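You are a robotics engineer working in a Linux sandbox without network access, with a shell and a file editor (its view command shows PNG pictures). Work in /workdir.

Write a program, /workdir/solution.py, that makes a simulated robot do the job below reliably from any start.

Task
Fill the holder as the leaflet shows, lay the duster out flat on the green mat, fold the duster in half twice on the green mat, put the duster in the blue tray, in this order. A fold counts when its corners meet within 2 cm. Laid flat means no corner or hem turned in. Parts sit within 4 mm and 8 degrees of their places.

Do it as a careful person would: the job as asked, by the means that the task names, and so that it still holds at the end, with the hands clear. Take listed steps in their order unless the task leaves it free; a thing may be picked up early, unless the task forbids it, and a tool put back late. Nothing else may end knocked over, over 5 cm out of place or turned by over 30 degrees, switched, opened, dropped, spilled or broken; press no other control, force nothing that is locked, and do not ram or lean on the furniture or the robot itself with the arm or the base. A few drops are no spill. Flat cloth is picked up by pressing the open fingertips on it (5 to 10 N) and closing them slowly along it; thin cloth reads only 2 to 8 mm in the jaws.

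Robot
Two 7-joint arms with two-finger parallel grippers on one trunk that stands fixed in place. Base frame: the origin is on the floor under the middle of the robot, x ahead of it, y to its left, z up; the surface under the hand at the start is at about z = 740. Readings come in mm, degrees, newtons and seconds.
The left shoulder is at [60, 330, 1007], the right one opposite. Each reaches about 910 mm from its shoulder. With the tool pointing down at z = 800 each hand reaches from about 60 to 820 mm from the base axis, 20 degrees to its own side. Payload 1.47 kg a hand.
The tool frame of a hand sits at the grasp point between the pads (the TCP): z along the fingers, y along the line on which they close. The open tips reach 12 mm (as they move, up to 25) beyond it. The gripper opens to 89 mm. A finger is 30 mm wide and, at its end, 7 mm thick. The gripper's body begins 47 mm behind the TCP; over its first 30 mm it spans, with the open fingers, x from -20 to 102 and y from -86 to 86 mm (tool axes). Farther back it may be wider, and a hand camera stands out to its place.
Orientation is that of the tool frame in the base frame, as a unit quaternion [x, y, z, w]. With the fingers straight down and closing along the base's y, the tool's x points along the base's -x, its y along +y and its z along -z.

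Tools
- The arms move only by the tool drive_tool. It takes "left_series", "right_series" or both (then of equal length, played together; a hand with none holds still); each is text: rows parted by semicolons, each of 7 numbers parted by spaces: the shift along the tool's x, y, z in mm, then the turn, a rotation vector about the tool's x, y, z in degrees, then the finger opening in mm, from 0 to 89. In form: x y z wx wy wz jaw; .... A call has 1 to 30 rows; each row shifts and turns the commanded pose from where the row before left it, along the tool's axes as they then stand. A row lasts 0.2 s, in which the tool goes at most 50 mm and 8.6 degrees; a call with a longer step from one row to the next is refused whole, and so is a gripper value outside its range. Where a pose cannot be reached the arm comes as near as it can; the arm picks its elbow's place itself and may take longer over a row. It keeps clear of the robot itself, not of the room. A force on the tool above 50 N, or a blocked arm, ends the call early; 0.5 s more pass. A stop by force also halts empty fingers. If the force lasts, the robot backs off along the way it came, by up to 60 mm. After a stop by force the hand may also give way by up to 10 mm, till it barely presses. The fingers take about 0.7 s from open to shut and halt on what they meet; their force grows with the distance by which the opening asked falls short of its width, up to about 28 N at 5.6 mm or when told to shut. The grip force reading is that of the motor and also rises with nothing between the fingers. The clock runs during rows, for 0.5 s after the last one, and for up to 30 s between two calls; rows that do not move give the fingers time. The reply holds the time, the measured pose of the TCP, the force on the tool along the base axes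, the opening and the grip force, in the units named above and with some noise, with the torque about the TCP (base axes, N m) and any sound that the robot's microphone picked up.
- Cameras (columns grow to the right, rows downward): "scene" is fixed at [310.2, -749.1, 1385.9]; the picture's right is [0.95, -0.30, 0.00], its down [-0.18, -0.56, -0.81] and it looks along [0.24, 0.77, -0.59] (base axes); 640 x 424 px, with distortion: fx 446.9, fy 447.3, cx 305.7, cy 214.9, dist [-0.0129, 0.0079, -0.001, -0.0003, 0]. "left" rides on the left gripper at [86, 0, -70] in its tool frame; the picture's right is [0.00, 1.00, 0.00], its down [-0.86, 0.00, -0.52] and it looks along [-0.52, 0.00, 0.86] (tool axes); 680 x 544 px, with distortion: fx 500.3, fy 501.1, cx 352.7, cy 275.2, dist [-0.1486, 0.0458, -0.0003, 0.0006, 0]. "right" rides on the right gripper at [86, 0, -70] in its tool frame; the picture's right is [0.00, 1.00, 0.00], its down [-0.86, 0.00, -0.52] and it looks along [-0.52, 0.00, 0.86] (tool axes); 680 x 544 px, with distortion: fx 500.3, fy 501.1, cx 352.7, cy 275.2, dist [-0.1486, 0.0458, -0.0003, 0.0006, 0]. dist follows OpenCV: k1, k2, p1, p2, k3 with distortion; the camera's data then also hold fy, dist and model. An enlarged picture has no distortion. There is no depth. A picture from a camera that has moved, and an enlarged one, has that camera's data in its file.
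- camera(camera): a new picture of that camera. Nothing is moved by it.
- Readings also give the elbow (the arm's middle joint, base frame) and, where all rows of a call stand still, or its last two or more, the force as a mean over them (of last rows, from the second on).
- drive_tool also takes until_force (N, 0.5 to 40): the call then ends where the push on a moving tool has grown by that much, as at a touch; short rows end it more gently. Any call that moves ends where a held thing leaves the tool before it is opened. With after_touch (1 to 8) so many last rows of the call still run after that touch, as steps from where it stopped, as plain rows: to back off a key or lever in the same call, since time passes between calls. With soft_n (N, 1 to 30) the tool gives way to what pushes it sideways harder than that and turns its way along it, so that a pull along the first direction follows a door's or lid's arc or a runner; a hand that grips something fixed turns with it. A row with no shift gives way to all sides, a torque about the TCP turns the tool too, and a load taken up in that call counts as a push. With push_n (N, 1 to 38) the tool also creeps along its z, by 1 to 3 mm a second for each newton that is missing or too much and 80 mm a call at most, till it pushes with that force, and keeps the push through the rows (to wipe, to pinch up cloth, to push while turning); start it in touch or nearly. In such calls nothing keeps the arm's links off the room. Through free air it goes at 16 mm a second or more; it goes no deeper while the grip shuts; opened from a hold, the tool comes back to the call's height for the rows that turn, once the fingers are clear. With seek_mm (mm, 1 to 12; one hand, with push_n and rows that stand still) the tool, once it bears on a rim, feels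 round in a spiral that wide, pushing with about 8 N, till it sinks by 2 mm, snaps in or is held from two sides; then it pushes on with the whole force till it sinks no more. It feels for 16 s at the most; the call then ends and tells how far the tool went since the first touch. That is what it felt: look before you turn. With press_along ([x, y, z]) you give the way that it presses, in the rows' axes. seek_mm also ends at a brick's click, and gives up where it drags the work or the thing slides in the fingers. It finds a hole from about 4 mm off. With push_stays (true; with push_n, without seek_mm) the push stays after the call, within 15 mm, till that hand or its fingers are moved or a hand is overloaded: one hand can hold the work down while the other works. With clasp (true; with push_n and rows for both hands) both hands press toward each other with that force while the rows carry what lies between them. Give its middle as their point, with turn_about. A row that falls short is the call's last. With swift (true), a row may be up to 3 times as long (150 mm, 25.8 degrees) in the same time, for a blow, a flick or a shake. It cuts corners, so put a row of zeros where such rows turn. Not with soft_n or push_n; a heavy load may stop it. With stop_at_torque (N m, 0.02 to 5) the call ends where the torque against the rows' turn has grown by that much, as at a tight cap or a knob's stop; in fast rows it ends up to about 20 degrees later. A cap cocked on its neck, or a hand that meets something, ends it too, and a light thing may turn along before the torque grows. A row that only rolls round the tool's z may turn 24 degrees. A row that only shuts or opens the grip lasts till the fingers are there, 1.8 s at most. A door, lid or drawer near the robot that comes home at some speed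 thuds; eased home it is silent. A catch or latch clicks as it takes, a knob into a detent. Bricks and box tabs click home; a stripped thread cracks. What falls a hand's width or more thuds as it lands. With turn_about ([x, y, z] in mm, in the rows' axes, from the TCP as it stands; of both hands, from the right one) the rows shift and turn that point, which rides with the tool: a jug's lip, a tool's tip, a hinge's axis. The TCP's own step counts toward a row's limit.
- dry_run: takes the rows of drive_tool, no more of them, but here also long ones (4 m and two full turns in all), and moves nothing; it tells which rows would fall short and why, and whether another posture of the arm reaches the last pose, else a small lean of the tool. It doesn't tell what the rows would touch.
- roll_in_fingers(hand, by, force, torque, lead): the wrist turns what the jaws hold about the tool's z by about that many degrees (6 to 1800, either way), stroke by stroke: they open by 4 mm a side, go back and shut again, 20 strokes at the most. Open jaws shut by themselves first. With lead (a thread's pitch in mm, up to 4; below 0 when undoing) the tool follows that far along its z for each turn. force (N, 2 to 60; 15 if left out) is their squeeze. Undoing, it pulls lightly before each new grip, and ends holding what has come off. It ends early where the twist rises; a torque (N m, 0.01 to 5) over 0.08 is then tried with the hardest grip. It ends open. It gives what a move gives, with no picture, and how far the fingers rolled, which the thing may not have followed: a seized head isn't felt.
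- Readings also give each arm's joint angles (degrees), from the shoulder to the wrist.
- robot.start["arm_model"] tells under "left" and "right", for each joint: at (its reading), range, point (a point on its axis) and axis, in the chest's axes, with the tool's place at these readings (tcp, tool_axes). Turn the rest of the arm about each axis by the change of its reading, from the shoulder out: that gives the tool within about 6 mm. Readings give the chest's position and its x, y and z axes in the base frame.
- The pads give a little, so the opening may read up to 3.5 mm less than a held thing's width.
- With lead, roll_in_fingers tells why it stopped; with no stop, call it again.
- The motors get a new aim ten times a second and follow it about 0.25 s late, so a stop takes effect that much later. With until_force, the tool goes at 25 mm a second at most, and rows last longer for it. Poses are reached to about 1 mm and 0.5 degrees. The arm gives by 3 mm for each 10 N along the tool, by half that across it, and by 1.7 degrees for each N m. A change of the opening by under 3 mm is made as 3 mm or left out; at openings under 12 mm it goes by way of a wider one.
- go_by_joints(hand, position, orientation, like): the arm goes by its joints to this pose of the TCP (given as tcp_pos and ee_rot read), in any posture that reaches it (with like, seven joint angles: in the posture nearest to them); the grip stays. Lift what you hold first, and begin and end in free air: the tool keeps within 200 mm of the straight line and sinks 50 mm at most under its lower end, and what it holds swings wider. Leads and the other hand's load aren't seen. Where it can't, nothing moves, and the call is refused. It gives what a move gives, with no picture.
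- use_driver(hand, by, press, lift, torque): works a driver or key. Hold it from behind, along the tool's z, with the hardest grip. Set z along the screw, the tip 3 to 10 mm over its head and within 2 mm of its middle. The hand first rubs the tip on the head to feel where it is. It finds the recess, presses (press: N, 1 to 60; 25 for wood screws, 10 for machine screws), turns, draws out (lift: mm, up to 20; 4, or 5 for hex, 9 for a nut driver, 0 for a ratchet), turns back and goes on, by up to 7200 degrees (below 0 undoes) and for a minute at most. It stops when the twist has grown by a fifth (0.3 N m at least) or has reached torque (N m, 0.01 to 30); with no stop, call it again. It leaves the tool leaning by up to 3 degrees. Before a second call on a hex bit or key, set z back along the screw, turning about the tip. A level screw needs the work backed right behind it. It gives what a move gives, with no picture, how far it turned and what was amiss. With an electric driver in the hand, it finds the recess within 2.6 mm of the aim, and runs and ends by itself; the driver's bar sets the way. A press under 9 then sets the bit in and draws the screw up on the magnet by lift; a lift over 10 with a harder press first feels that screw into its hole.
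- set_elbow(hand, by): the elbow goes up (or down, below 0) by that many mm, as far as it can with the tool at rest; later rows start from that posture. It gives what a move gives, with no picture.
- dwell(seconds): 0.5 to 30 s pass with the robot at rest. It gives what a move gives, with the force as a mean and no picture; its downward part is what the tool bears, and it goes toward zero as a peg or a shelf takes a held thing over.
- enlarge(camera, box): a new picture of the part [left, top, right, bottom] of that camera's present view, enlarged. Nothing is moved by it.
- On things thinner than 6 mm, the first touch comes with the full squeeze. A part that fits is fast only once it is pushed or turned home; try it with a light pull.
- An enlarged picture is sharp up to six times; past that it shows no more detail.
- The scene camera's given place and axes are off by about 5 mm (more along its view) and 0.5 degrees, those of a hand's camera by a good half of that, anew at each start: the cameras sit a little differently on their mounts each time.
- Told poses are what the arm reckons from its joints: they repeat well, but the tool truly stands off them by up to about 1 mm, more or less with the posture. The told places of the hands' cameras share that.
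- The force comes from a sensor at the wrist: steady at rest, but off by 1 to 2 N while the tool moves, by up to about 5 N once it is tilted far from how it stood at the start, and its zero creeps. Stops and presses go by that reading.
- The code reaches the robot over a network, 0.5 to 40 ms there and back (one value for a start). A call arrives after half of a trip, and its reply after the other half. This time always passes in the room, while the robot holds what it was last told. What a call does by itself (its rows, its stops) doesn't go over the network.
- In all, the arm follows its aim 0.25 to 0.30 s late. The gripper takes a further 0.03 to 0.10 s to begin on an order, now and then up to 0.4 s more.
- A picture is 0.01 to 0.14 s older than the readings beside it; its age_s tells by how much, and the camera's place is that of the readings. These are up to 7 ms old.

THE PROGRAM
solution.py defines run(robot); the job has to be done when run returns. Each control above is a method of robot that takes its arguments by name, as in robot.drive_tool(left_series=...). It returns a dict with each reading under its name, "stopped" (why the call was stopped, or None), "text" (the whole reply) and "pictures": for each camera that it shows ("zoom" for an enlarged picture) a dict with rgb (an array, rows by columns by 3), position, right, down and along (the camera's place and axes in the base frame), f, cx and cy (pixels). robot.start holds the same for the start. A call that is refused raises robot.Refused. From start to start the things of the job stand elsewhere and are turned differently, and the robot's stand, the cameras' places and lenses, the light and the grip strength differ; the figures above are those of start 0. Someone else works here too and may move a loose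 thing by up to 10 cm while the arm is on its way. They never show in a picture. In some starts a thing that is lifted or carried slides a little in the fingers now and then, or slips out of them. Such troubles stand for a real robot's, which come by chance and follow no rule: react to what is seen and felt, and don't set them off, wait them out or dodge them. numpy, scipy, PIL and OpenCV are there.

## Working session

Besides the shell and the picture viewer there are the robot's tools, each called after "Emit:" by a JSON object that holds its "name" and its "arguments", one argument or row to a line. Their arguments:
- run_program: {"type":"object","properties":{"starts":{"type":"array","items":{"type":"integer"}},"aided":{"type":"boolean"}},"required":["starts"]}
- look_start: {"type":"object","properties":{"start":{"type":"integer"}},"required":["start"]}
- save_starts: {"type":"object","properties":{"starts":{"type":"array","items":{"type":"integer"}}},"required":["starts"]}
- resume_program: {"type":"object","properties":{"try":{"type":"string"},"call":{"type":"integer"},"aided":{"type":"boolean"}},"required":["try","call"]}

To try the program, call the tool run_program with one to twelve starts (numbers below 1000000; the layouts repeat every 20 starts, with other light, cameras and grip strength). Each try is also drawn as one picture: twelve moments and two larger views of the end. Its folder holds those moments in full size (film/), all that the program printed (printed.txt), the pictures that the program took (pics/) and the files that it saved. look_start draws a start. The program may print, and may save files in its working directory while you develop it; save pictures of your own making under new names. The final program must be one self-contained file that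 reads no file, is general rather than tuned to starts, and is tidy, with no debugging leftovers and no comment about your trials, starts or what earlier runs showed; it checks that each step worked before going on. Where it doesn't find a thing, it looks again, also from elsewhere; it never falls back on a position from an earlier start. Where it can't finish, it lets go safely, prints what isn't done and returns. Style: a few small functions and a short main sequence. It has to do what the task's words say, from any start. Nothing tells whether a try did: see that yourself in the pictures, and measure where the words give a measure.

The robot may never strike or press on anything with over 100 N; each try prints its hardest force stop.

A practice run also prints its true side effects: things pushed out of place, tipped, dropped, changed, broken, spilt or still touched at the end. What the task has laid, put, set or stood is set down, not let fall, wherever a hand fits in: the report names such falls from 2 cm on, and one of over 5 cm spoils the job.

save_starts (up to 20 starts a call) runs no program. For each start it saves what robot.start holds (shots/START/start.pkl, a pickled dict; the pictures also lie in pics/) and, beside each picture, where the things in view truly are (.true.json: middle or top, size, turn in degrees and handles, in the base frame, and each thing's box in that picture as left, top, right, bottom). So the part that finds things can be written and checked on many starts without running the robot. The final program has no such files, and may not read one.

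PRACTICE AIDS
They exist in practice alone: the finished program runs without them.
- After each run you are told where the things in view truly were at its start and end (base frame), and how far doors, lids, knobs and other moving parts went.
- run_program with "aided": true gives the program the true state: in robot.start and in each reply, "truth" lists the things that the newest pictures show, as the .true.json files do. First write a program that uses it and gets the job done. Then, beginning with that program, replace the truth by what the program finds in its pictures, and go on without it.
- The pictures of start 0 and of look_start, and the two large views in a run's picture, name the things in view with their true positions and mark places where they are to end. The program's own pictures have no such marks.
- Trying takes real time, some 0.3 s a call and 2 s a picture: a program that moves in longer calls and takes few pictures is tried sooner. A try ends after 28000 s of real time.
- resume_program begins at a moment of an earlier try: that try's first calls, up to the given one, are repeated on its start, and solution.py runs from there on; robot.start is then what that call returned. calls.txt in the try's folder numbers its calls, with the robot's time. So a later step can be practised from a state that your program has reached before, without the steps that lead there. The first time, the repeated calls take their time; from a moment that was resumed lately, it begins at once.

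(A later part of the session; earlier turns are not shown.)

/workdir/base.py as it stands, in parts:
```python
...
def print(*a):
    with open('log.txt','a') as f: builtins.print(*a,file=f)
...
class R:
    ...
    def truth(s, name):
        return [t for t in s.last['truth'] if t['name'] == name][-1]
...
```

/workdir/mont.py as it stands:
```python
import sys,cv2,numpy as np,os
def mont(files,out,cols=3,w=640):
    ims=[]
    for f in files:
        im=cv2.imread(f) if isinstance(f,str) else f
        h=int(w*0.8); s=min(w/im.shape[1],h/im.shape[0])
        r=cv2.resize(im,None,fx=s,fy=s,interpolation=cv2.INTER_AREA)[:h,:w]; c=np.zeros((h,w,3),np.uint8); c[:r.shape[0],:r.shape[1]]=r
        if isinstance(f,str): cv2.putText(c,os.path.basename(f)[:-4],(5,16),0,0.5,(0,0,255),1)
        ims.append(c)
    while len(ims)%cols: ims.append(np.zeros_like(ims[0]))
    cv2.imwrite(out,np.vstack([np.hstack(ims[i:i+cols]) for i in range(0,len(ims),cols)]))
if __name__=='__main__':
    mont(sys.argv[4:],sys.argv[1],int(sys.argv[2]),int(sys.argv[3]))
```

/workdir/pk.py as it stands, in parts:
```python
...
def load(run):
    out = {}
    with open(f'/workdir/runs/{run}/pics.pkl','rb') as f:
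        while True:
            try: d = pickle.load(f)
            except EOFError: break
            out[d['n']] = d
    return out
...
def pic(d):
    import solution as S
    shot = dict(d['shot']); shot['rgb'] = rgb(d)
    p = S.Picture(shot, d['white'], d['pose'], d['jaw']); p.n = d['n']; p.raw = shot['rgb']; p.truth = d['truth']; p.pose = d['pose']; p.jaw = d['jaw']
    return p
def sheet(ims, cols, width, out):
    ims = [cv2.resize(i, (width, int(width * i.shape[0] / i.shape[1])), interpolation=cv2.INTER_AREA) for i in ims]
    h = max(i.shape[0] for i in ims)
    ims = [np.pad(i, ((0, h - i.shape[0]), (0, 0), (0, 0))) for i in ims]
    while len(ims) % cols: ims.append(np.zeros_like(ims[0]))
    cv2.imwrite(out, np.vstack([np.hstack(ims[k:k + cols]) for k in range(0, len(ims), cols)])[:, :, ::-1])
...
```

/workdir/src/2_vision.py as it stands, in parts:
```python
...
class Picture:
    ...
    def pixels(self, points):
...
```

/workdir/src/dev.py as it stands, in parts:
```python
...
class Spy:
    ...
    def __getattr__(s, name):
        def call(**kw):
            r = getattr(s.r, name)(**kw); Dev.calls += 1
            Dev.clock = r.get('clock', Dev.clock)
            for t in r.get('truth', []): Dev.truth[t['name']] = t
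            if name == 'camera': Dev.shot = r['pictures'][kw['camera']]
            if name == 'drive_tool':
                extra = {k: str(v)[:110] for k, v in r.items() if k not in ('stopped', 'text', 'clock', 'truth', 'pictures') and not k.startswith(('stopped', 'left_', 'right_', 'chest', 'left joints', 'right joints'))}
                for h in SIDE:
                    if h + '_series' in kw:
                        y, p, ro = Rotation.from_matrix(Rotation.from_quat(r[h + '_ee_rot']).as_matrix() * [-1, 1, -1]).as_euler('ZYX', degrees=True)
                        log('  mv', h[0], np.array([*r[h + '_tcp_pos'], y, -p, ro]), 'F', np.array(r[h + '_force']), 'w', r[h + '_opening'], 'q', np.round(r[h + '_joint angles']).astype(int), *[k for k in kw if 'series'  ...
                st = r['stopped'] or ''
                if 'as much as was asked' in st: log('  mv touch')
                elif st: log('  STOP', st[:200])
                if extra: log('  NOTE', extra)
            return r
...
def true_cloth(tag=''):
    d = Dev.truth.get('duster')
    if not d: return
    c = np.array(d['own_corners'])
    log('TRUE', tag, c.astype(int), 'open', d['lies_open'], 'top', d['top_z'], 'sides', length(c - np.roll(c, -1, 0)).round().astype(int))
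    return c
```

Emit:
{"name": "run_program", "arguments": {
  "starts": [22,24,25,36,37,38],
  "aided": true
}}

```text
start 22: the program ran to its end; ended at 265 s after 153 calls; force stops 0; side effects: none; picture: runs/007_start22/film.png
truly, at the start (base frame, mm): wooden holder middle [712.0, -310.0, 753.0], turned 84.0 degrees; spray bottle middle [587.0, -272.0, 799.0], turned 106.0 degrees; glue stick middle [379.0, -236.0, 786.0], turned -35.0 degrees; grease pot middle [488.0, -268.0, 766.0], turned 171.0 degrees; oil bottle middle [428.0, -183.0, 791.0], turned -171.0 degrees; nozzle tube middle [599.0, 2.0, 774.0], turned -75.0 degrees; duster middle [506.0, 167.0, 759.0], its own corners [[609.0, 205.0, 751.0], [570.0, 143.0, 752.0], [419.0, 140.0, 742.0], [473.0, 249.0, 741.0]], 23% lying open; green mat top [497.0, -148.0, 742.0], turned -90.0 degrees; blue tray top [496.0, -435.0, 744.0], turned -102.0 degrees; blue tray middle [496.0, -435.0, 751.0], turned -102.0 degrees
truly, at the end (base frame, mm): wooden holder middle [713.0, -310.0, 753.0], turned 84.0 degrees; spray bottle middle [704.0, -402.0, 806.0], turned 86.0 degrees; glue stick middle [707.0, -355.0, 793.0], turned 124.0 degrees; grease pot middle [713.0, -305.0, 773.0], turned -149.0 degrees; oil bottle middle [720.0, -253.0, 798.0], turned -152.0 degrees; nozzle tube middle [724.0, -212.0, 781.0], turned -32.0 degrees; duster middle [506.0, 167.0, 759.0], its own corners [[609.0, 205.0, 751.0], [570.0, 143.0, 752.0], [419.0, 140.0, 742.0], [473.0, 249.0, 741.0]], 23% lying open; green mat top [497.0, -148.0, 742.0], turned -90.0 degrees; blue tray top [496.0, -435.0, 744.0], turned -102.0 degrees; blue tray middle [496.0, -435.0, 751.0], turned -102.0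 degrees

start 24: the program ran to its end; ended at 344 s after 153 calls; force stops 0; side effects: none; picture: runs/007_start24/film.png
truly, at the start (base frame, mm): wooden holder middle [714.0, -63.0, 753.0], turned -91.0 degrees; spray bottle middle [408.0, -44.0, 799.0], turned 8.0 degrees; glue stick middle [516.0, -2.0, 786.0], turned 122.0 degrees; grease pot middle [472.0, 84.0, 766.0], turned 133.0 degrees; oil bottle middle [512.0, -69.0, 791.0], turned 103.0 degrees; nozzle tube middle [342.0, 30.0, 774.0], turned -104.0 degrees; duster middle [462.0, 377.0, 758.0], its own corners [[560.0, 432.0, 741.0], [527.0, 371.0, 775.0], [385.0, 333.0, 741.0], [383.0, 424.0, 755.0]], 23% lying open; green mat top [447.0, 52.0, 742.0], turned -90.0 degrees; blue tray top [418.0, -242.0, 744.0], turned -96.0 degrees; blue tray middle [418.0, -242.0, 751.0], turned -96.0 degrees
truly, at the end (base frame, mm): wooden holder middle [715.0, -63.0, 753.0], turned -91.0 degrees; spray bottle middle [717.0, 28.0, 806.0], turned 37.0 degrees; glue stick middle [716.0, -15.0, 793.0], turned 162.0 degrees; grease pot middle [716.0, -64.0, 773.0], turned 122.0 degrees; oil bottle middle [715.0, -118.0, 798.0], turned 144.0 degrees; nozzle tube middle [713.0, -160.0, 781.0], turned -74.0 degrees; duster middle [428.0, 106.0, 754.0], its own corners [[419.0, -72.0, 752.0], [410.0, 118.0, 743.0], [424.0, 294.0, 743.0], [463.0, 86.0, 744.0]], 35% lying open; green mat top [447.0, 52.0, 742.0], turned -90.0 degrees; blue tray top [418.0, -242.0, 744.0], turned -96.0 degrees; blue tray middle [418.0, -242.0, 751.0], turned -96.0 degrees; teal t-shirt middle [504.0, -709.0, 775.0], its own corners (two of the hem, then the upper outer ends) [[423.0, -704.0, 742.0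], [499.0, -686.0, 741.0], [520.0, -807.0, 741.0], [443.0, -636.0, 743.0]], the middle of its top edge [596.0, -761.0, 742.0], 17% lying open

start 25: the program ran to its end; ended at 343 s after 158 calls; force stops 0; side effects: none; picture: runs/007_start25/film.png
truly, at the start (base frame, mm): wooden holder middle [708.0, -115.0, 753.0], turned -90.0 degrees; spray bottle middle [499.0, -271.0, 799.0], turned -20.0 degrees; glue stick middle [641.0, -125.0, 786.0], turned -109.0 degrees; grease pot middle [543.0, -6.0, 766.0], turned -28.0 degrees; oil bottle middle [392.0, -138.0, 791.0], turned -173.0 degrees; nozzle tube middle [492.0, -158.0, 774.0], turned 109.0 degrees; duster middle [493.0, 168.0, 757.0], its own corners [[597.0, 198.0, 741.0], [546.0, 137.0, 764.0], [402.0, 113.0, 741.0], [441.0, 247.0, 741.0]], 26% lying open; green mat top [497.0, -148.0, 742.0], turned -90.0 degrees; blue tray top [455.0, -442.0, 744.0], turned -84.0 degrees; blue tray middle [455.0, -442.0, 751.0], turned -84.0 degrees; leaflet middle [893.0, -103.0, 873.0], turned -82.0 degrees
truly, at the end (base frame, mm): wooden holder middle [708.0, -115.0, 753.0], turned -90.0 degrees; spray bottle middle [708.0, -23.0, 806.0], turned 0.0 degrees; glue stick middle [707.0, -68.0, 793.0], turned -39.0 degrees; grease pot middle [709.0, -118.0, 773.0], turned -7.0 degrees; oil bottle middle [707.0, -171.0, 798.0], turned -80.0 degrees; nozzle tube middle [708.0, -212.0, 781.0], turned 169.0 degrees; duster middle [476.0, -86.0, 755.0], its own corners [[437.0, -92.0, 749.0], [467.0, 89.0, 742.0], [477.0, -96.0, 755.0], [516.0, -262.0, 743.0]], 47% lying open; green mat top [497.0, -148.0, 742.0], turned -90.0 degrees; blue tray top [455.0, -442.0, 744.0], turned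 -84.0 degrees

start 36: the program ran to its end; ended at 339 s after 166 calls; force stops 0; side effects: none; picture: runs/007_start36/film.png
truly, at the start (base frame, mm): wooden holder middle [763.0, -71.0, 753.0], turned -88.0 degrees; spray bottle middle [675.0, -9.0, 799.0], turned -139.0 degrees; glue stick middle [538.0, -169.0, 786.0], turned -87.0 degrees; grease pot middle [489.0, -78.0, 766.0], turned 98.0 degrees; oil bottle middle [669.0, -100.0, 791.0], turned -45.0 degrees; nozzle tube middle [459.0, -139.0, 774.0], turned -169.0 degrees; duster middle [524.0, 264.0, 758.0], its own corners [[584.0, 331.0, 741.0], [587.0, 248.0, 766.0], [446.0, 222.0, 742.0], [489.0, 330.0, 741.0]], 23% lying open; green mat top [547.0, -48.0, 742.0], turned -90.0 degrees; blue tray top [548.0, -347.0, 744.0], turned -84.0 degrees; blue tray middle [548.0, -347.0, 751.0], turned -84.0 degrees
truly, at the end (base frame, mm): wooden holder middle [763.0, -71.0, 753.0], turned -88.0 degrees; spray bottle middle [762.0, 21.0, 806.0], turned -115.0 degrees; glue stick middle [761.0, -25.0, 793.0], turned -34.0 degrees; grease pot middle [763.0, -74.0, 773.0], turned 117.0 degrees; oil bottle middle [764.0, -126.0, 798.0], turned 0.0 degrees; nozzle tube middle [765.0, -169.0, 781.0], turned -118.0 degrees; duster middle [516.0, -27.0, 759.0], its own corners [[424.0, -26.0, 746.0], [518.0, 0.0, 743.0], [643.0, -68.0, 746.0], [571.0, -21.0, 743.0]], 30% lying open; green mat top [547.0, -48.0, 742.0], turned -90.0 degrees; blue tray top [548.0, -347.0, 744.0], turned -84.0 degrees; blue tray middle [548.0, -347.0, 751.0], turned -84.0 degrees

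start 37: the program ran to its end; ended at 322 s after 153 calls; force stops 0; side effects: none; picture: runs/007_start37/film.png
truly, at the start (base frame, mm): wooden holder middle [768.0, -71.0, 753.0], turned -86.0 degrees; spray bottle middle [523.0, 82.0, 799.0], turned 127.0 degrees; glue stick middle [582.0, -78.0, 786.0], turned -178.0 degrees; grease pot middle [685.0, -93.0, 766.0], turned 68.0 degrees; oil bottle middle [573.0, 7.0, 791.0], turned 37.0 degrees; nozzle tube middle [399.0, 30.0, 774.0], turned -145.0 degrees; duster middle [493.0, 279.0, 757.0], its own corners [[590.0, 335.0, 742.0], [560.0, 261.0, 761.0], [410.0, 240.0, 742.0], [411.0, 331.0, 741.0]], 24% lying open; green mat top [547.0, -48.0, 742.0], turned -90.0 degrees; blue tray top [595.0, -349.0, 744.0], turned -89.0 degrees; blue tray middle [595.0, -349.0, 751.0], turned -89.0 degrees; leaflet middle [964.0, 22.0, 873.0], turned -92.0 degrees
truly, at the end (base frame, mm): wooden holder middle [769.0, -71.0, 753.0], turned -85.0 degrees; spray bottle middle [763.0, 21.0, 806.0], turned 137.0 degrees; glue stick middle [766.0, -23.0, 793.0], turned -139.0 degrees; grease pot middle [769.0, -75.0, 773.0], turned 99.0 degrees; oil bottle middle [774.0, -126.0, 798.0], turned 82.0 degrees; nozzle tube middle [777.0, -167.0, 781.0], turned -115.0 degrees; duster middle [505.0, 17.0, 759.0], its own corners [[565.0, 18.0, 743.0], [511.0, -106.0, 743.0], [478.0, -29.0, 760.0], [511.0, 185.0, 741.0]], 41% lying open; green mat top [547.0, -48.0, 742.0], turned -90.0 degrees; blue tray top [595.0, -349.0, 744.0], turned -89.0 degrees

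start 38: the program ran to its end; ended at 157 s after 93 calls; force stops 0; side effects: none; picture: runs/007_start38/film.png
truly, at the start (base frame, mm): wooden holder middle [718.0, -214.0, 753.0], turned -79.0 degrees; spray bottle middle [570.0, -135.0, 799.0], turned -26.0 degrees; glue stick middle [432.0, 47.0, 786.0], turned -43.0 degrees; grease pot middle [448.0, -167.0, 766.0], turned 41.0 degrees; oil bottle middle [640.0, 37.0, 791.0], turned 105.0 degrees; nozzle tube middle [596.0, -204.0, 774.0], turned 29.0 degrees; duster middle [507.0, 184.0, 754.0], its own corners [[608.0, 199.0, 743.0], [581.0, 147.0, 764.0], [398.0, 104.0, 741.0], [480.0, 267.0, 741.0]], 25% lying open; green mat top [497.0, -98.0, 742.0], turned -90.0 degrees; blue tray top [525.0, -395.0, 744.0], turned -98.0 degrees; blue tray middle [525.0, -395.0, 751.0], turned -98.0 degrees; leaflet middle [897.0, -201.0, 873.0], turned -88.0 degrees
truly, at the end (base frame, mm): wooden holder middle [718.0, -214.0, 753.0], turned -79.0 degrees; spray bottle middle [702.0, -124.0, 806.0], turned -26.0 degrees; glue stick middle [709.0, -168.0, 793.0], turned -3.0 degrees; grease pot middle [719.0, -217.0, 773.0], turned 74.0 degrees; oil bottle middle [730.0, -270.0, 798.0], turned 15.0 degrees; nozzle tube middle [736.0, -309.0, 781.0], turned 109.0 degrees; duster middle [507.0, 184.0, 754.0], its own corners [[608.0, 199.0, 743.0], [581.0, 147.0, 764.0], [398.0, 104.0, 741.0], [480.0, 267.0, 741.0]], 25% lying open; green mat top [497.0, -98.0, 742.0], turned -90.0 degrees; blue tray top [525.0, -395.0, 744.0], turned -98.0 degrees; blue tray middle [525.0, -395.0, 751.0], turned -98.0 degrees
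```

```bash
cd /workdir; for s in 22 24 25 36 37 38; do echo == $s; awk '/HOLDER DONE/ {s=1} s' runs/007_start$s/log.txt | grep -E "HOLDER|ACT|TAUT|TRUE|STOP|NOTE|Error|pinch" | sed -E 's/pinch.*->/pinch/; s/TRUE ([0-9end]*) .*open/T\1 open/' | cut -c1-150 | cut -d'#' -f2- | tr '\n' '|'; grep "HOLDER DONE" runs/007_start$s/log.txt; done; tail -8 runs/007_start38/log.txt | cut -c1-200; awk '/HOLDER DONE/ {s=1} s' runs/007_start22/log.txt | head -18 | cut -c1-200
```

```text
== 22
== 24
75 HOLDER DONE|77 T0 open 0.23 top 794.00 sides [77,151,92,178]|77 ACT drag|82 pinch True|90 T1 open 0.35 top 779.00 sides [254,31,57,232]|90 ACT drag|95 pinch True|101 T2 open 0.36 top 778.00 sides [217,97,157,165]|101 ACT spread 45|106 pinch True|109 TAUT 221.91 2.00 2.50|119 T3 open 0.40 top 782.00 sides [258,72,118,232]|119 ACT drag|124 pinch True|125   NOTE {left hand out of reach, approached as far as the arm can:row 12 (row 12: joint 1 at its end (1 is at the shoulder); short by 3|130 T4 open 0.35 top 793.00 sides [202,166,199,151]|130 ACT drag|135 pinch True|141 T5 open 0.39 top 781.00 sides [198,167,208,164]|141 ACT drag|146 pinch True|153 Tend open 0.35 top 779.00 sides [190,177,212,164]| 193 123.3 #75 HOLDER DONE
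== 25
87 HOLDER DONE|89 T0 open 0.26 top 786.00 sides [83,148,140,164]|89 ACT drag|94 pinch True|95   NOTE {left hand out of reach, approached as far as the arm can:row 20 (row 20: the arm is stretched; short by 32.0 mm and 2.0 degrees|96   NOTE {left hand out of reach, approached as far as the arm can:row 1 (row 1: the arm is stretched; short by 22.0 mm and 1.0 degrees)}|98   NOTE {left hand out of reach, approached as far as the arm can:row 1 (row 1: the arm is stretched; short by 14.0 mm and 0.0 degrees)}|102 T1 open 0.26 top 813.00 sides [121,126,106,70]|102 ACT drag|107 pinch True|113 T2 open 0.43 top 791.00 sides [227,154,188,123]|113 ACT drag|118 pinch True|124 T3 open 0.45 top 794.00 sides [196,148,191,141]|124 ACT drag|129 pinch True|135 T4 open 0.43 top 794.00 sides [195,130,211,152]|135 ACT drag|140 pinch True|147 T5 open 0.44 top 785.00 sides [170,202,139,185]|147 ACT drag|152 pinch True|158 Tend open 0.47 top 784.00 sides [184,186,171,188]| 222 151.2 #87 HOLDER DONE
== 36
90 HOLDER DONE|92 T0 open 0.23 top 800.00 sides [87,145,116,95]|92 ACT drag|97 pinch True|98   NOTE {left hand out of reach, approached as far as the arm can:row 21 (row 21: the arm is stretched; short by 34.0 mm and 1.0 degrees|99   NOTE {left hand out of reach, approached as far as the arm can:row 1 (row 1: the arm is stretched; short by 18.0 mm and 1.0 degrees)}|101   NOTE {left hand out of reach, approached as far as the arm can:row 1 (row 1: the arm is stretched; short by 13.0 mm and 0.0 degrees)|105 T1 open 0.25 top 793.00 sides [139,95,41,107]|105 ACT drag|110 pinch True|111   NOTE {left hand out of reach, approached as far as the arm can:row 13 (row 13: the arm is stretched; short by 24.0 mm and 7.0 degree|112   NOTE {left hand out of reach, approached as far as the arm can:row 1 (row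 1: the arm is stretched; short by 22.0 mm and 7.0 degrees)|114   NOTE {left hand out of reach, approached as far as the arm can:row 1 (row 1: the arm is stretched; short by 14.0 mm and 0.0 degrees)|116 T2 open 0.24 top 791.00 sides [19,37,21,35]|116 ACT drag|121 pinch True|122   NOTE {left hand out of reach, approached as far as the arm can:row 11 (row 11: the arm is stretched; short by 3.0 mm and 0.0 degrees|123   NOTE {left hand out of reach, approached as far as the arm can:row 3 (row 3: the arm is stretched; short by 5.0 mm and 8.0 degrees)}|124   NOTE {left hand out of reach, approached as far as the arm can:row 1 (row 1: the arm is stretched; short by 3.0 mm and 3.0 degrees)}|125   NOTE {left hand out of reach, approached as far as the arm can:row 3 (row 3: the arm is stretched; short by 26.0 mm and 0.0 degrees)|127   NOTE {left hand out of reach, approached as far as the arm can:row 1 (row 1: the arm is stretched; short by 14.0 mm and 0.0 degrees)|129 T3 open 0.22 top 808.00 sides [16,110,30,77]|129 ACT drag|134 pinch True|135   NOTE {left hand out of reach, approached as far as the arm can:row 11 (row 11: the arm is stretched; short by 12.0 mm and 0.0 degree|136   NOTE {left hand out of reach, approached as far as the arm can:row 3 (row 3: the arm is stretched; short by 4.0 mm and 5.0 degrees)}|137   NOTE {left hand out of reach, approached as far as the arm can:row 3 (row 3: the arm is stretched; short by 6.0 mm and 8.0 degrees)}|138   NOTE {left hand out of reach, approached as far as the arm can:row 2 (row 2: the arm is stretched; short by 17.0 mm and 0.0 degrees)|140   NOTE {left hand out of reach, approached as far as the arm can:row 1 (row 1: the arm is stretched; short by 13.0 mm and 0.0 degrees)|142 T4 open 0.23 top 801.00 sides [58,103,21,66]|142 ACT drag|147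 pinch True|154 T5 open 0.30 top 780.00 sides [43,129,28,101]|154 ACT drag|159 pinch True|161   NOTE {left hand out of reach, approached as far as the arm can:row 4 (row 4: the arm is stretched; short by 10.0 mm and 8.0 degrees)|162   NOTE {left hand out of reach, approached as far as the arm can:row 2 (row 2: the arm is stretched; short by 11.0 mm and 8.0 degrees)|164   NOTE {left hand out of reach, approached as far as the arm can:row 1 (row 1: the arm is stretched; short by 14.0 mm and 0.0 degrees)|166 Tend open 0.30 top 793.00 sides [98,142,86,147]| 225 149.2 #90 HOLDER DONE
== 37
76 HOLDER DONE|78 T0 open 0.24 top 787.00 sides [82,153,91,179]|78 ACT drag|83 pinch True|84   NOTE {left hand out of reach, approached as far as the arm can:row 21 (row 21: the arm is stretched; short by 10.0 mm and 2.0 degrees|85   NOTE {left hand out of reach, approached as far as the arm can:row 1 (row 1: the arm is stretched; short by 18.0 mm and 3.0 degrees)}|87   NOTE {left hand out of reach, approached as far as the arm can:row 1 (row 1: the arm is stretched; short by 14.0 mm and 0.0 degrees)}|91 T1 open 0.26 top 797.00 sides [87,141,6,60]|91 ACT drag|96 pinch True|97   NOTE {left hand out of reach, approached as far as the arm can:row 16 (row 16: the arm is stretched; short by 9.0 mm and 8.0 degrees)|98   NOTE {left hand out of reach, approached as far as the arm can:row 2 (row 2: the arm is stretched; short by 9.0 mm and 8.0 degrees)}|100   NOTE {left hand out of reach, approached as far as the arm can:row 1 (row 1: the arm is stretched; short by 14.0 mm and 0.0 degrees)|102 T2 open 0.32 top 788.00 sides [88,103,22,96]|102 ACT drag|107 pinch True|108   NOTE {left hand out of reach, approached as far as the arm can:row 19 (row 19: the arm is stretched; short by 6.0 mm and 8.0 degrees|109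   NOTE {left hand out of reach, approached as far as the arm can:row 2 (row 2: the arm is stretched; short by 3.0 mm and 3.0 degrees)}|110   NOTE {left hand out of reach, approached as far as the arm can:row 2 (row 2: the arm is stretched; short by 7.0 mm and 8.0 degrees)}|111   NOTE {left hand out of reach, approached as far as the arm can:row 4 (row 4: the arm is stretched; short by 9.0 mm and 0.0 degrees)}|113   NOTE {left hand out of reach, approached as far as the arm can:row 1 (row 1: the arm is stretched; short by 14.0 mm and 0.0 degrees)|117 T3 open 0.24 top 798.00 sides [43,97,119,158]|117 ACT drag|122 pinch True|129 T4 open 0.32 top 784.00 sides [105,200,131,146]|129 ACT drag|134 pinch True|136   NOTE {left hand out of reach, approached as far as the arm can:row 3 (row 3: the arm is stretched; short by 9.0 mm and 8.0 degrees)}|137   NOTE {left hand out of reach, approached as far as the arm can:row 2 (row 2: the arm is stretched; short by 9.0 mm and 8.0 degrees)}|138   NOTE {left hand out of reach, approached as far as the arm can:row 5 (row 5: the arm is stretched; short by 18.0 mm and 0.0 degrees)|140   NOTE {left hand out of reach, approached as far as the arm can:row 1 (row 1: the arm is stretched; short by 12.0 mm and 0.0 degrees)|142 T5 open 0.24 top 799.00 sides [122,62,117,63]|142 ACT drag|147 pinch True|153 Tend open 0.41 top 780.00 sides [135,85,217,176]| 195 123.5 #76 HOLDER DONE
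== 38
  File "solution.py", line 905, in fill_holder
    survey(arms, table)
    ~~~~~~^^^^^^^^^^^^^
  File "solution.py", line 658, in survey
    raise Unfinished("not found: " + ", ".join(missing))
<run_path>.Unfinished: not found: holder

 248 156.8 #93 DONE
```

```bash
cd /workdir; sed -i "s/if extra: log('  NOTE', extra)/if extra: log('  NOTE', *[k[:5] + v[v.find(': '):][:70] for k, v in extra.items()])/" src/dev.py; for s in 22 38; do grep -E "insert|see_hole|see_holder|check_holder|wood.*\) \(\) ->" runs/007_start$s/log.txt | sed -E 's/(insert [a-z]* [a-z]*).*->/\1/' | cut -c1-150 | head -18;  awk '/insert.*nozzle/ {s=1} s' runs/007_start$s/log.txt | grep see_part | head -3| cut -c1-150; done; for s in 24 25 36 37; do grep -c "press_along" runs/007_start$s/log.txt; done; python3 - <<'E'
import pk, cv2
ims=[]
for s in (24,25):
    D=pk.load(f'007_start{s}')
    for n in sorted(D)[-(8 if s==24 else 4):]:
        p=pk.pic(D[n]); im=p.raw.copy()
        import numpy as np
        for i,q in enumerate(p.truth['duster']['own_corners']): cv2.putText(im, str(i), tuple(p.pixels(np.array(q)).astype(int)+[-6,6]), 0, 0.6, (255,0,0), 2)
        ims.append(im)
pk.sheet(ims,4,480,'v/a.jpg')
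E
python3 mont.py v/b.jpg 2 600 runs/007_start24/pics/*zoom.png
```

```text
  35  19.3 #9 see_holder (pic1 pic2 pic3 pic4) -> True
  57  38.8 #17 see_hole right spray bottle -> [700.6,-401.8,767.1]
  65  44.5 #20 insert right spray True
  92  61.9 #30 see_hole right glue stick -> [706.0,-358.0,769.1]
 147  99.2 #59 insert right glue False
 159 107.8 #65 see_holder (pic11 pic12) -> True
 178 122.4 #73 see_hole right glue stick -> [705.6,-358.5,767.7]
 219 153.4 #96 insert right glue True
 241 168.0 #106 see_hole right grease pot -> [711.8,-305.5,767.7]
 250 174.2 #109 insert right grease True
 270 189.1 #119 see_hole right oil bottle -> [717.0,-253.4,768.0]
 280 197.0 #123 insert right oil True
 303 211.2 #133 see_hole right nozzle tube -> [721.5,-212.0,767.6]
 313 217.2 #136 insert right nozzle True
 322 223.2 #141 fit_flat (pic25 pic26) wood ([646.0,-630.0,768.0] 155.73 (232 58)) () -> (([651.0,-598.8,768.0] 179.82 (232 58)) 0.44)
 322 223.2 #141 see_holder (pic25 pic26) -> True
 326 223.2 #141 check_holder -> None
 340 229.2 #144 see_holder (pic27 pic28) -> False
 323 223.2 #141 see_part (pic25 pic26) glue stick arr(57605, 3) -> ([710.3,-357.4,742.0] [-0.0,-0.0,1.0])
 323 223.2 #141 see_part (pic25 pic26) nozzle tube arr(57605, 3) -> ([728.6,-213.1,742.0] [-0.0,0.0,1.0])
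 323 223.2 #141 see_part (pic25 pic26) grease pot arr(57605, 3) -> ([716.2,-306.9,742.0] [0.0,0.0,1.0])
  27   9.4 #7 see_holder (pic1 pic2 pic3 pic4) -> True
  54  29.1 #15 see_hole right spray bottle -> [698.7,-123.1,765.3]
  62  34.8 #18 insert right spray True
  84  50.3 #28 see_hole right glue stick -> [707.9,-169.6,765.7]
  91  55.9 #31 insert right glue True
 114  70.7 #41 see_hole right grease pot -> [716.9,-217.9,765.7]
 123  76.6 #44 insert right grease True
 147  93.7 #54 see_hole right oil bottle -> [730.4,-268.4,766.0]
 164 106.5 #62 insert right oil True
 187 122.1 #72 see_hole right nozzle tube -> [735.2,-310.9,766.0]
 195 128.4 #76 insert right nozzle True
 204 135.2 #81 fit_flat (pic20 pic21) wood ([616.0,-567.0,768.0] 340.97 (232 58)) () -> (([621.1,-544.0,768.0] 360.06 (232 58)) 0.40)
 204 135.2 #81 see_holder (pic20 pic21) -> True
 209 135.2 #81 check_holder -> None
 220 143.1 #84 see_holder (pic22 pic23) -> False
 228 146.8 #87 see_holder (pic22 pic23 pic24 pic25) -> False
 238 151.7 #90 see_holder (pic24 pic25 pic26 pic27) -> False
 248 156.8 #93 see_holder (pic26 pic27 pic28 pic29) -> False
 205 135.2 #81 see_part (pic20 pic21) nozzle tube arr(57605, 3) -> ([739.1,-311.0,742.0] [-0.0,-0.0,1.0])
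 208 135.2 #81 see_part (pic20 pic21) oil bottle arr(57605, 3) -> None
 208 135.2 #81 see_part (pic20 pic21) grease pot arr(57605, 3) -> ([721.7,-217.7,742.0] [0.0,0.0,1.0])
0
0
2
1
```

View /workdir/v/a.jpg

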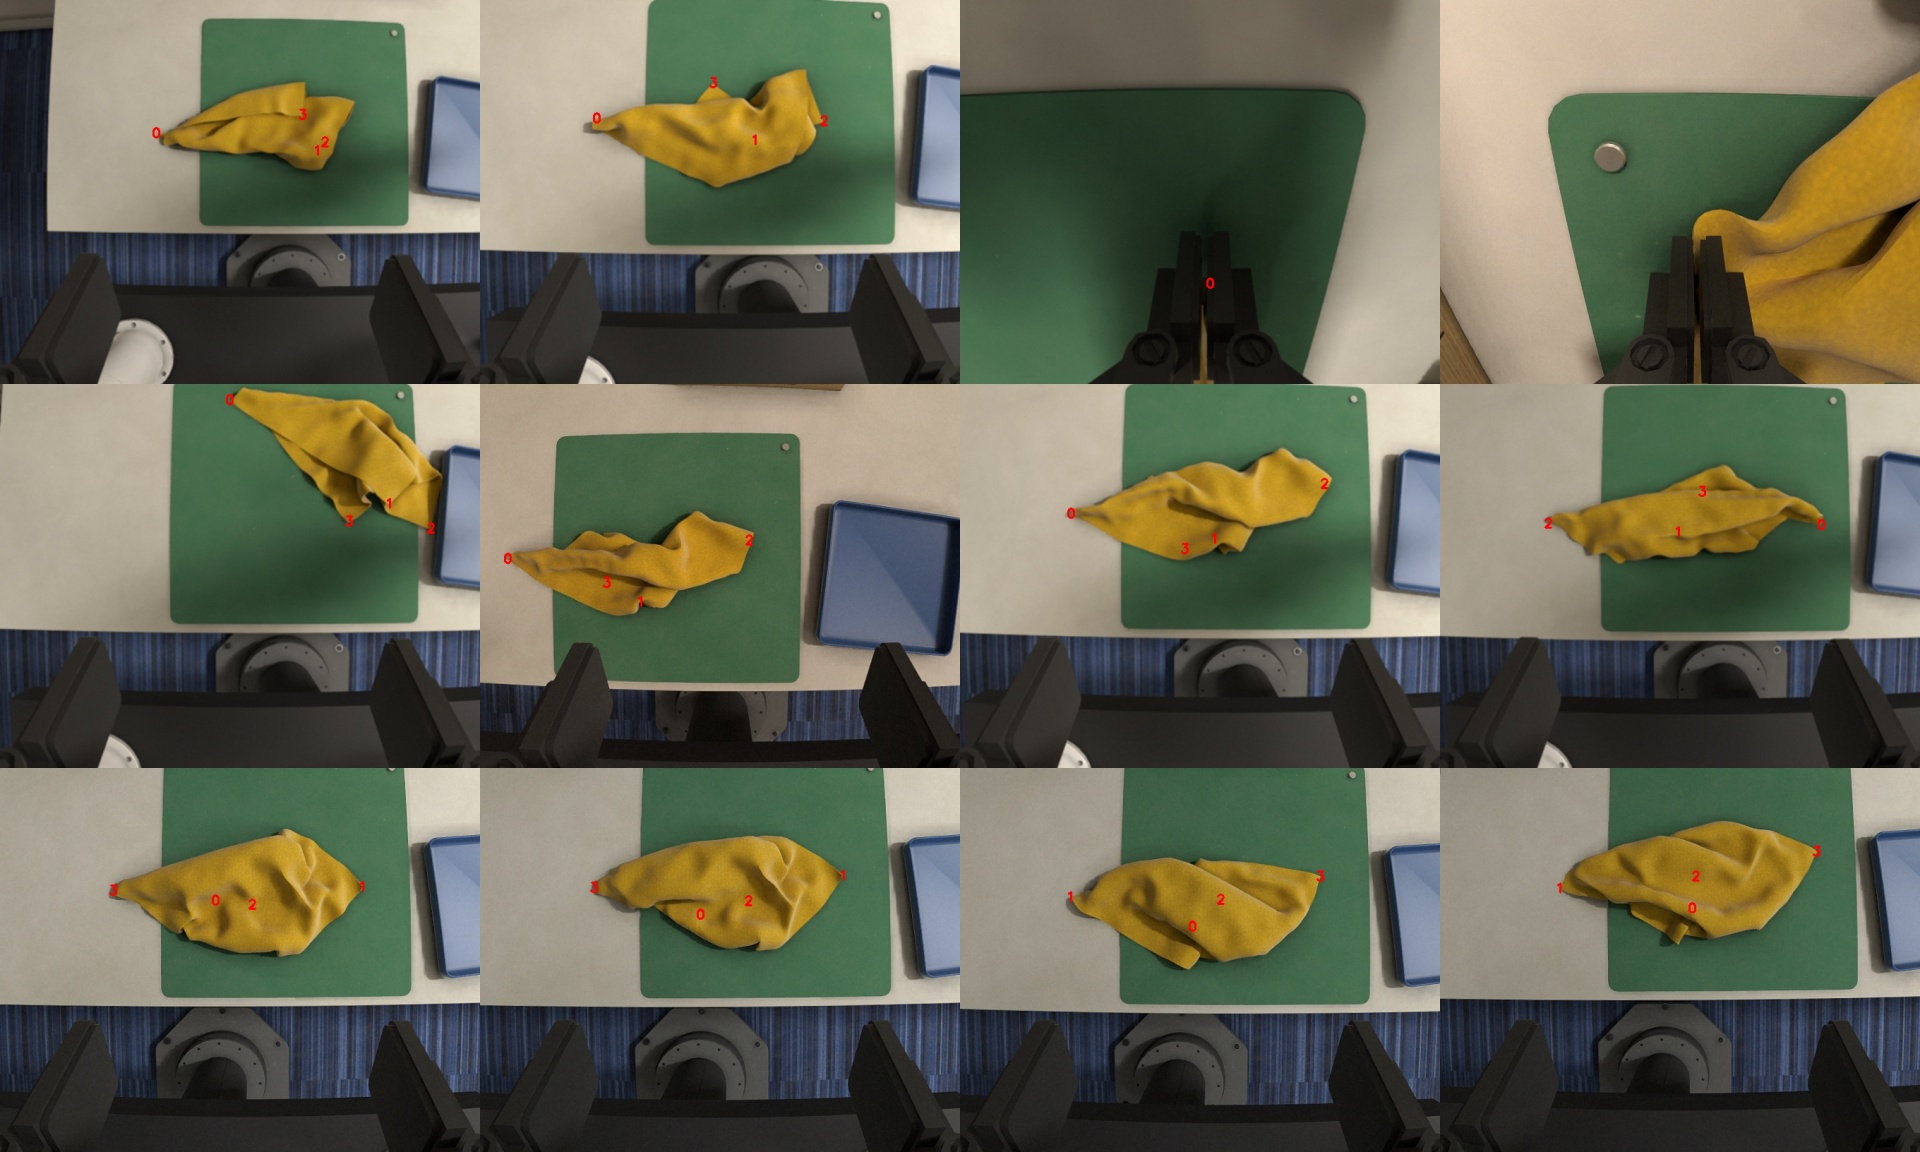

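View /workdir/v/b.jpg

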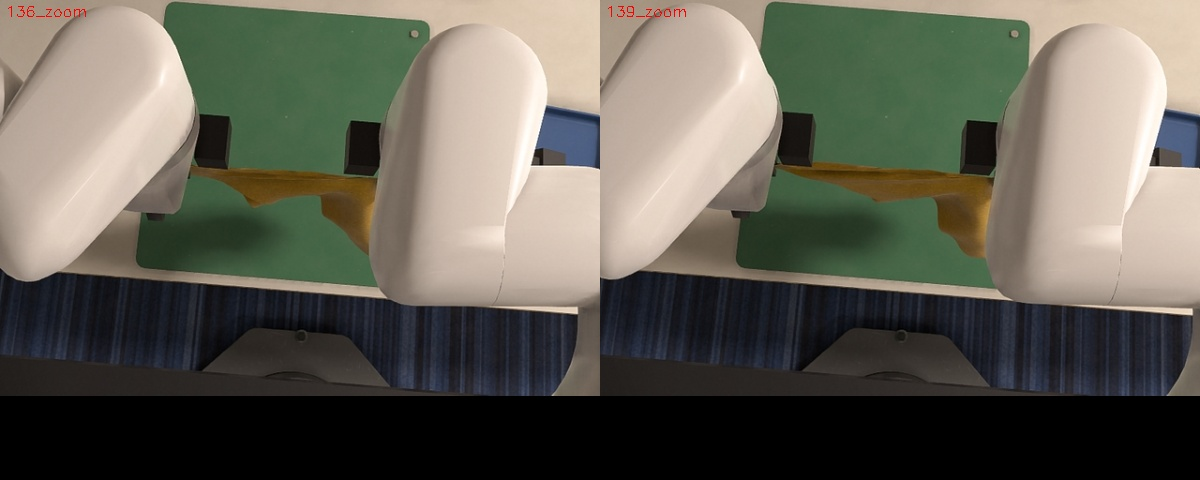

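```bash
cd /workdir; awk '/#2[5-9] |#3[0-9] |#9[3-6] /' runs/007_start22/log.txt | grep -v fit_flat | sed -E 's/q \[[-0-9,]*\]//' | cut -c10-170 | grep -v "touch"; python3 -c "
import pk
D=pk.load('007_start22')
for n in (9,10): print(n, D[n]['pose'].round(1), D[n]['truth']['glue stick'])"; grep -E "#(12[0-9]) " runs/007_start24/log.txt | grep "mv l" | cut -c10-140; python3 pk.py 2 680 007_start22 9 10
```

```text
8 #25   mv l [429.6,400.0,1060.2,179.7,-15.4,0.1] F [0.2,0.1,0.0] w 43.60 
8 #25   mv r [376.4,-238.8,863.2,-89.9,-20.0,-0.3] F [0.0,-0.2,0.1] w 43.60 
9 #26   mv r [378.5,-239.5,827.9,-90.4,-20.0,0.2] F [0.0,-0.1,0.1] w 43.60  until_force
4 #27   mv r [378.3,-239.4,827.9,-90.4,-20.0,0.2] F [0.0,-0.2,-0.1] w 21.60 
4 #27 take right glue stick 44 [377.6,-239.0,827.3,270.0,-20.0,0.0] 36 -> True
4 #28 see_held right glue stick ([-25.4,0.1,81.5] [0.34,-0.0,-0.94]) 0.20 1.00 -> ([-25.6,-2.0,81.4] [0.34,0.01,-0.94])
9 #29   mv r [701.3,-324.9,893.3,100.7,-19.9,0.4] F [-0.3,-0.2,-0.3] w 21.60 
9 #30 see_hole right glue stick -> [706.0,-358.0,769.1]
7 #31   mv r [703.5,-355.1,873.1,99.6,-20.0,-0.4] F [-0.2,-0.7,-0.5] w 21.60 
2 #32   mv r [702.7,-354.0,856.7,99.8,-20.4,-0.0] F [0.3,-0.4,-0.2] w 21.60  until_force
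3 #33   mv r [703.8,-354.3,856.2,100.2,-20.0,0.2] F [0.2,-0.4,0.1] w 21.60  until_force
5 #34   mv r [704.1,-354.3,856.2,100.2,-20.0,0.2] F [-0.9,-0.1,3.3] w 21.60  push_n press_along
3 #35   mv r [704.0,-354.3,856.2,100.2,-20.0,0.2] F [-0.1,-0.2,-0.1] w 21.60 
2 #36   mv r [702.7,-352.5,856.4,100.0,-19.5,0.0] F [-0.1,-0.2,0.3] w 21.60  until_force
3 #37   mv r [702.9,-352.0,856.4,100.0,-20.4,-0.1] F [0.1,-0.4,0.1] w 21.60  until_force
5 #38   mv r [703.2,-352.2,856.3,100.1,-20.2,-0.1] F [-0.6,0.7,4.4] w 21.60  push_n press_along
2 #39   mv r [703.1,-352.1,856.3,100.0,-20.3,-0.0] F [0.0,-0.3,0.7] w 21.60 
2 #93   mv r [707.3,-355.5,853.5,100.0,-20.1,-0.0] F [-0.8,-0.4,2.9] w 22.00  push_n press_along
9 #94   mv r [706.7,-355.3,853.6,99.9,-19.9,-0.1] F [-0.1,-0.3,0.7] w 22.00 
9 #95   mv r [704.9,-353.3,856.4,100.0,-19.9,-0.0] F [-0.2,-0.2,-0.6] w 22.00  until_force
4 #96   mv r [705.1,-352.6,835.5,100.0,-19.9,-0.0] F [-0.3,-0.3,0.3] w 22.00  until_force
4 #96 insert right glue stick ([-26.7,0.4,80.9] [0.35,-0.01,-0.94]) [705.9,-353.0,834.5,100.0,-20.0,0.0] [705.6,-358.5,767.7] -> True
9 [ 3.783e+02 -2.394e+02  8.279e+02 -9.040e+01 -2.000e+01  2.000e-01] {'name': 'glue stick', 'centre': [379.0, -236.0, 786.0], 'size': [22.0, 22.0, 88.0], 'yaw': -35.0, 'tilt': 0, 'foot_top_z': [742.0, 830.0]}
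10 [ 7.013e+02 -3.249e+02  8.933e+02 -2.593e+02 -1.990e+01  4.000e-01] {'name': 'glue stick', 'centre': [702.0, -329.0, 848.0], 'size': [22.0, 22.0, 88.0], 'yaw': 157.0, 'tilt': 0, 'foot_top_z': [804.0, 892.0]}
5 #120   mv l [580.7,119.6,820.1,92.8,0.2,0.2] F [-0.2,-0.2,-0.2] w 40.30 q [151,-50,-116,102,-50,63,-34]
6 #121   mv l [581.1,119.7,767.7,92.8,0.0,0.2] F [-0.2,0.1,0.8] w 40.30 q [154,-54,-121,102,-54,58,-32] until_force
9 #122   mv l [581.4,119.7,767.2,92.8,-0.2,0.3] F [-1.8,1.2,6.6] w 40.90 q [154,-54,-121,102,-54,58,-33] push_n
1 #123   mv l [581.5,119.3,768.0,92.6,-0.2,0.1] F [-1.9,0.9,6.7] w 3.60 q [153,-54,-121,102,-54,58,-33] push_n
3 #124   mv l [581.1,120.9,789.3,92.6,-0.2,0.1] F [0.3,0.1,-0.6] w 3.60 q [152,-52,-119,102,-53,60,-33]
2 #125   mv l [515.7,-8.3,1124.4,92.8,0.4,-0.3] F [0.4,0.6,-0.9] w 3.60 q [176,-46,-92,58,-50,110,-27]
2 #126   mv l [425.8,266.0,781.2,90.2,-0.2,0.1] F [0.0,-0.1,-0.4] w 3.60 q [101,-72,-90,142,-78,75,-28]
2 #127   mv l [425.8,266.2,781.2,90.3,-0.2,0.1] F [0.1,0.1,-0.3] w 29.70 q [101,-72,-90,142,-78,75,-28]
5 #128   mv l [425.4,266.2,841.5,90.3,-0.3,0.0] F [0.2,0.2,-0.6] w 29.70 q [98,-70,-80,141,-69,81,-30]
9 #129   mv l [430.8,400.2,1059.9,180.0,-14.8,-0.1] F [0.2,0.2,-0.3] w 88.80 q [65,-62,-48,131,-49,85,31]
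```

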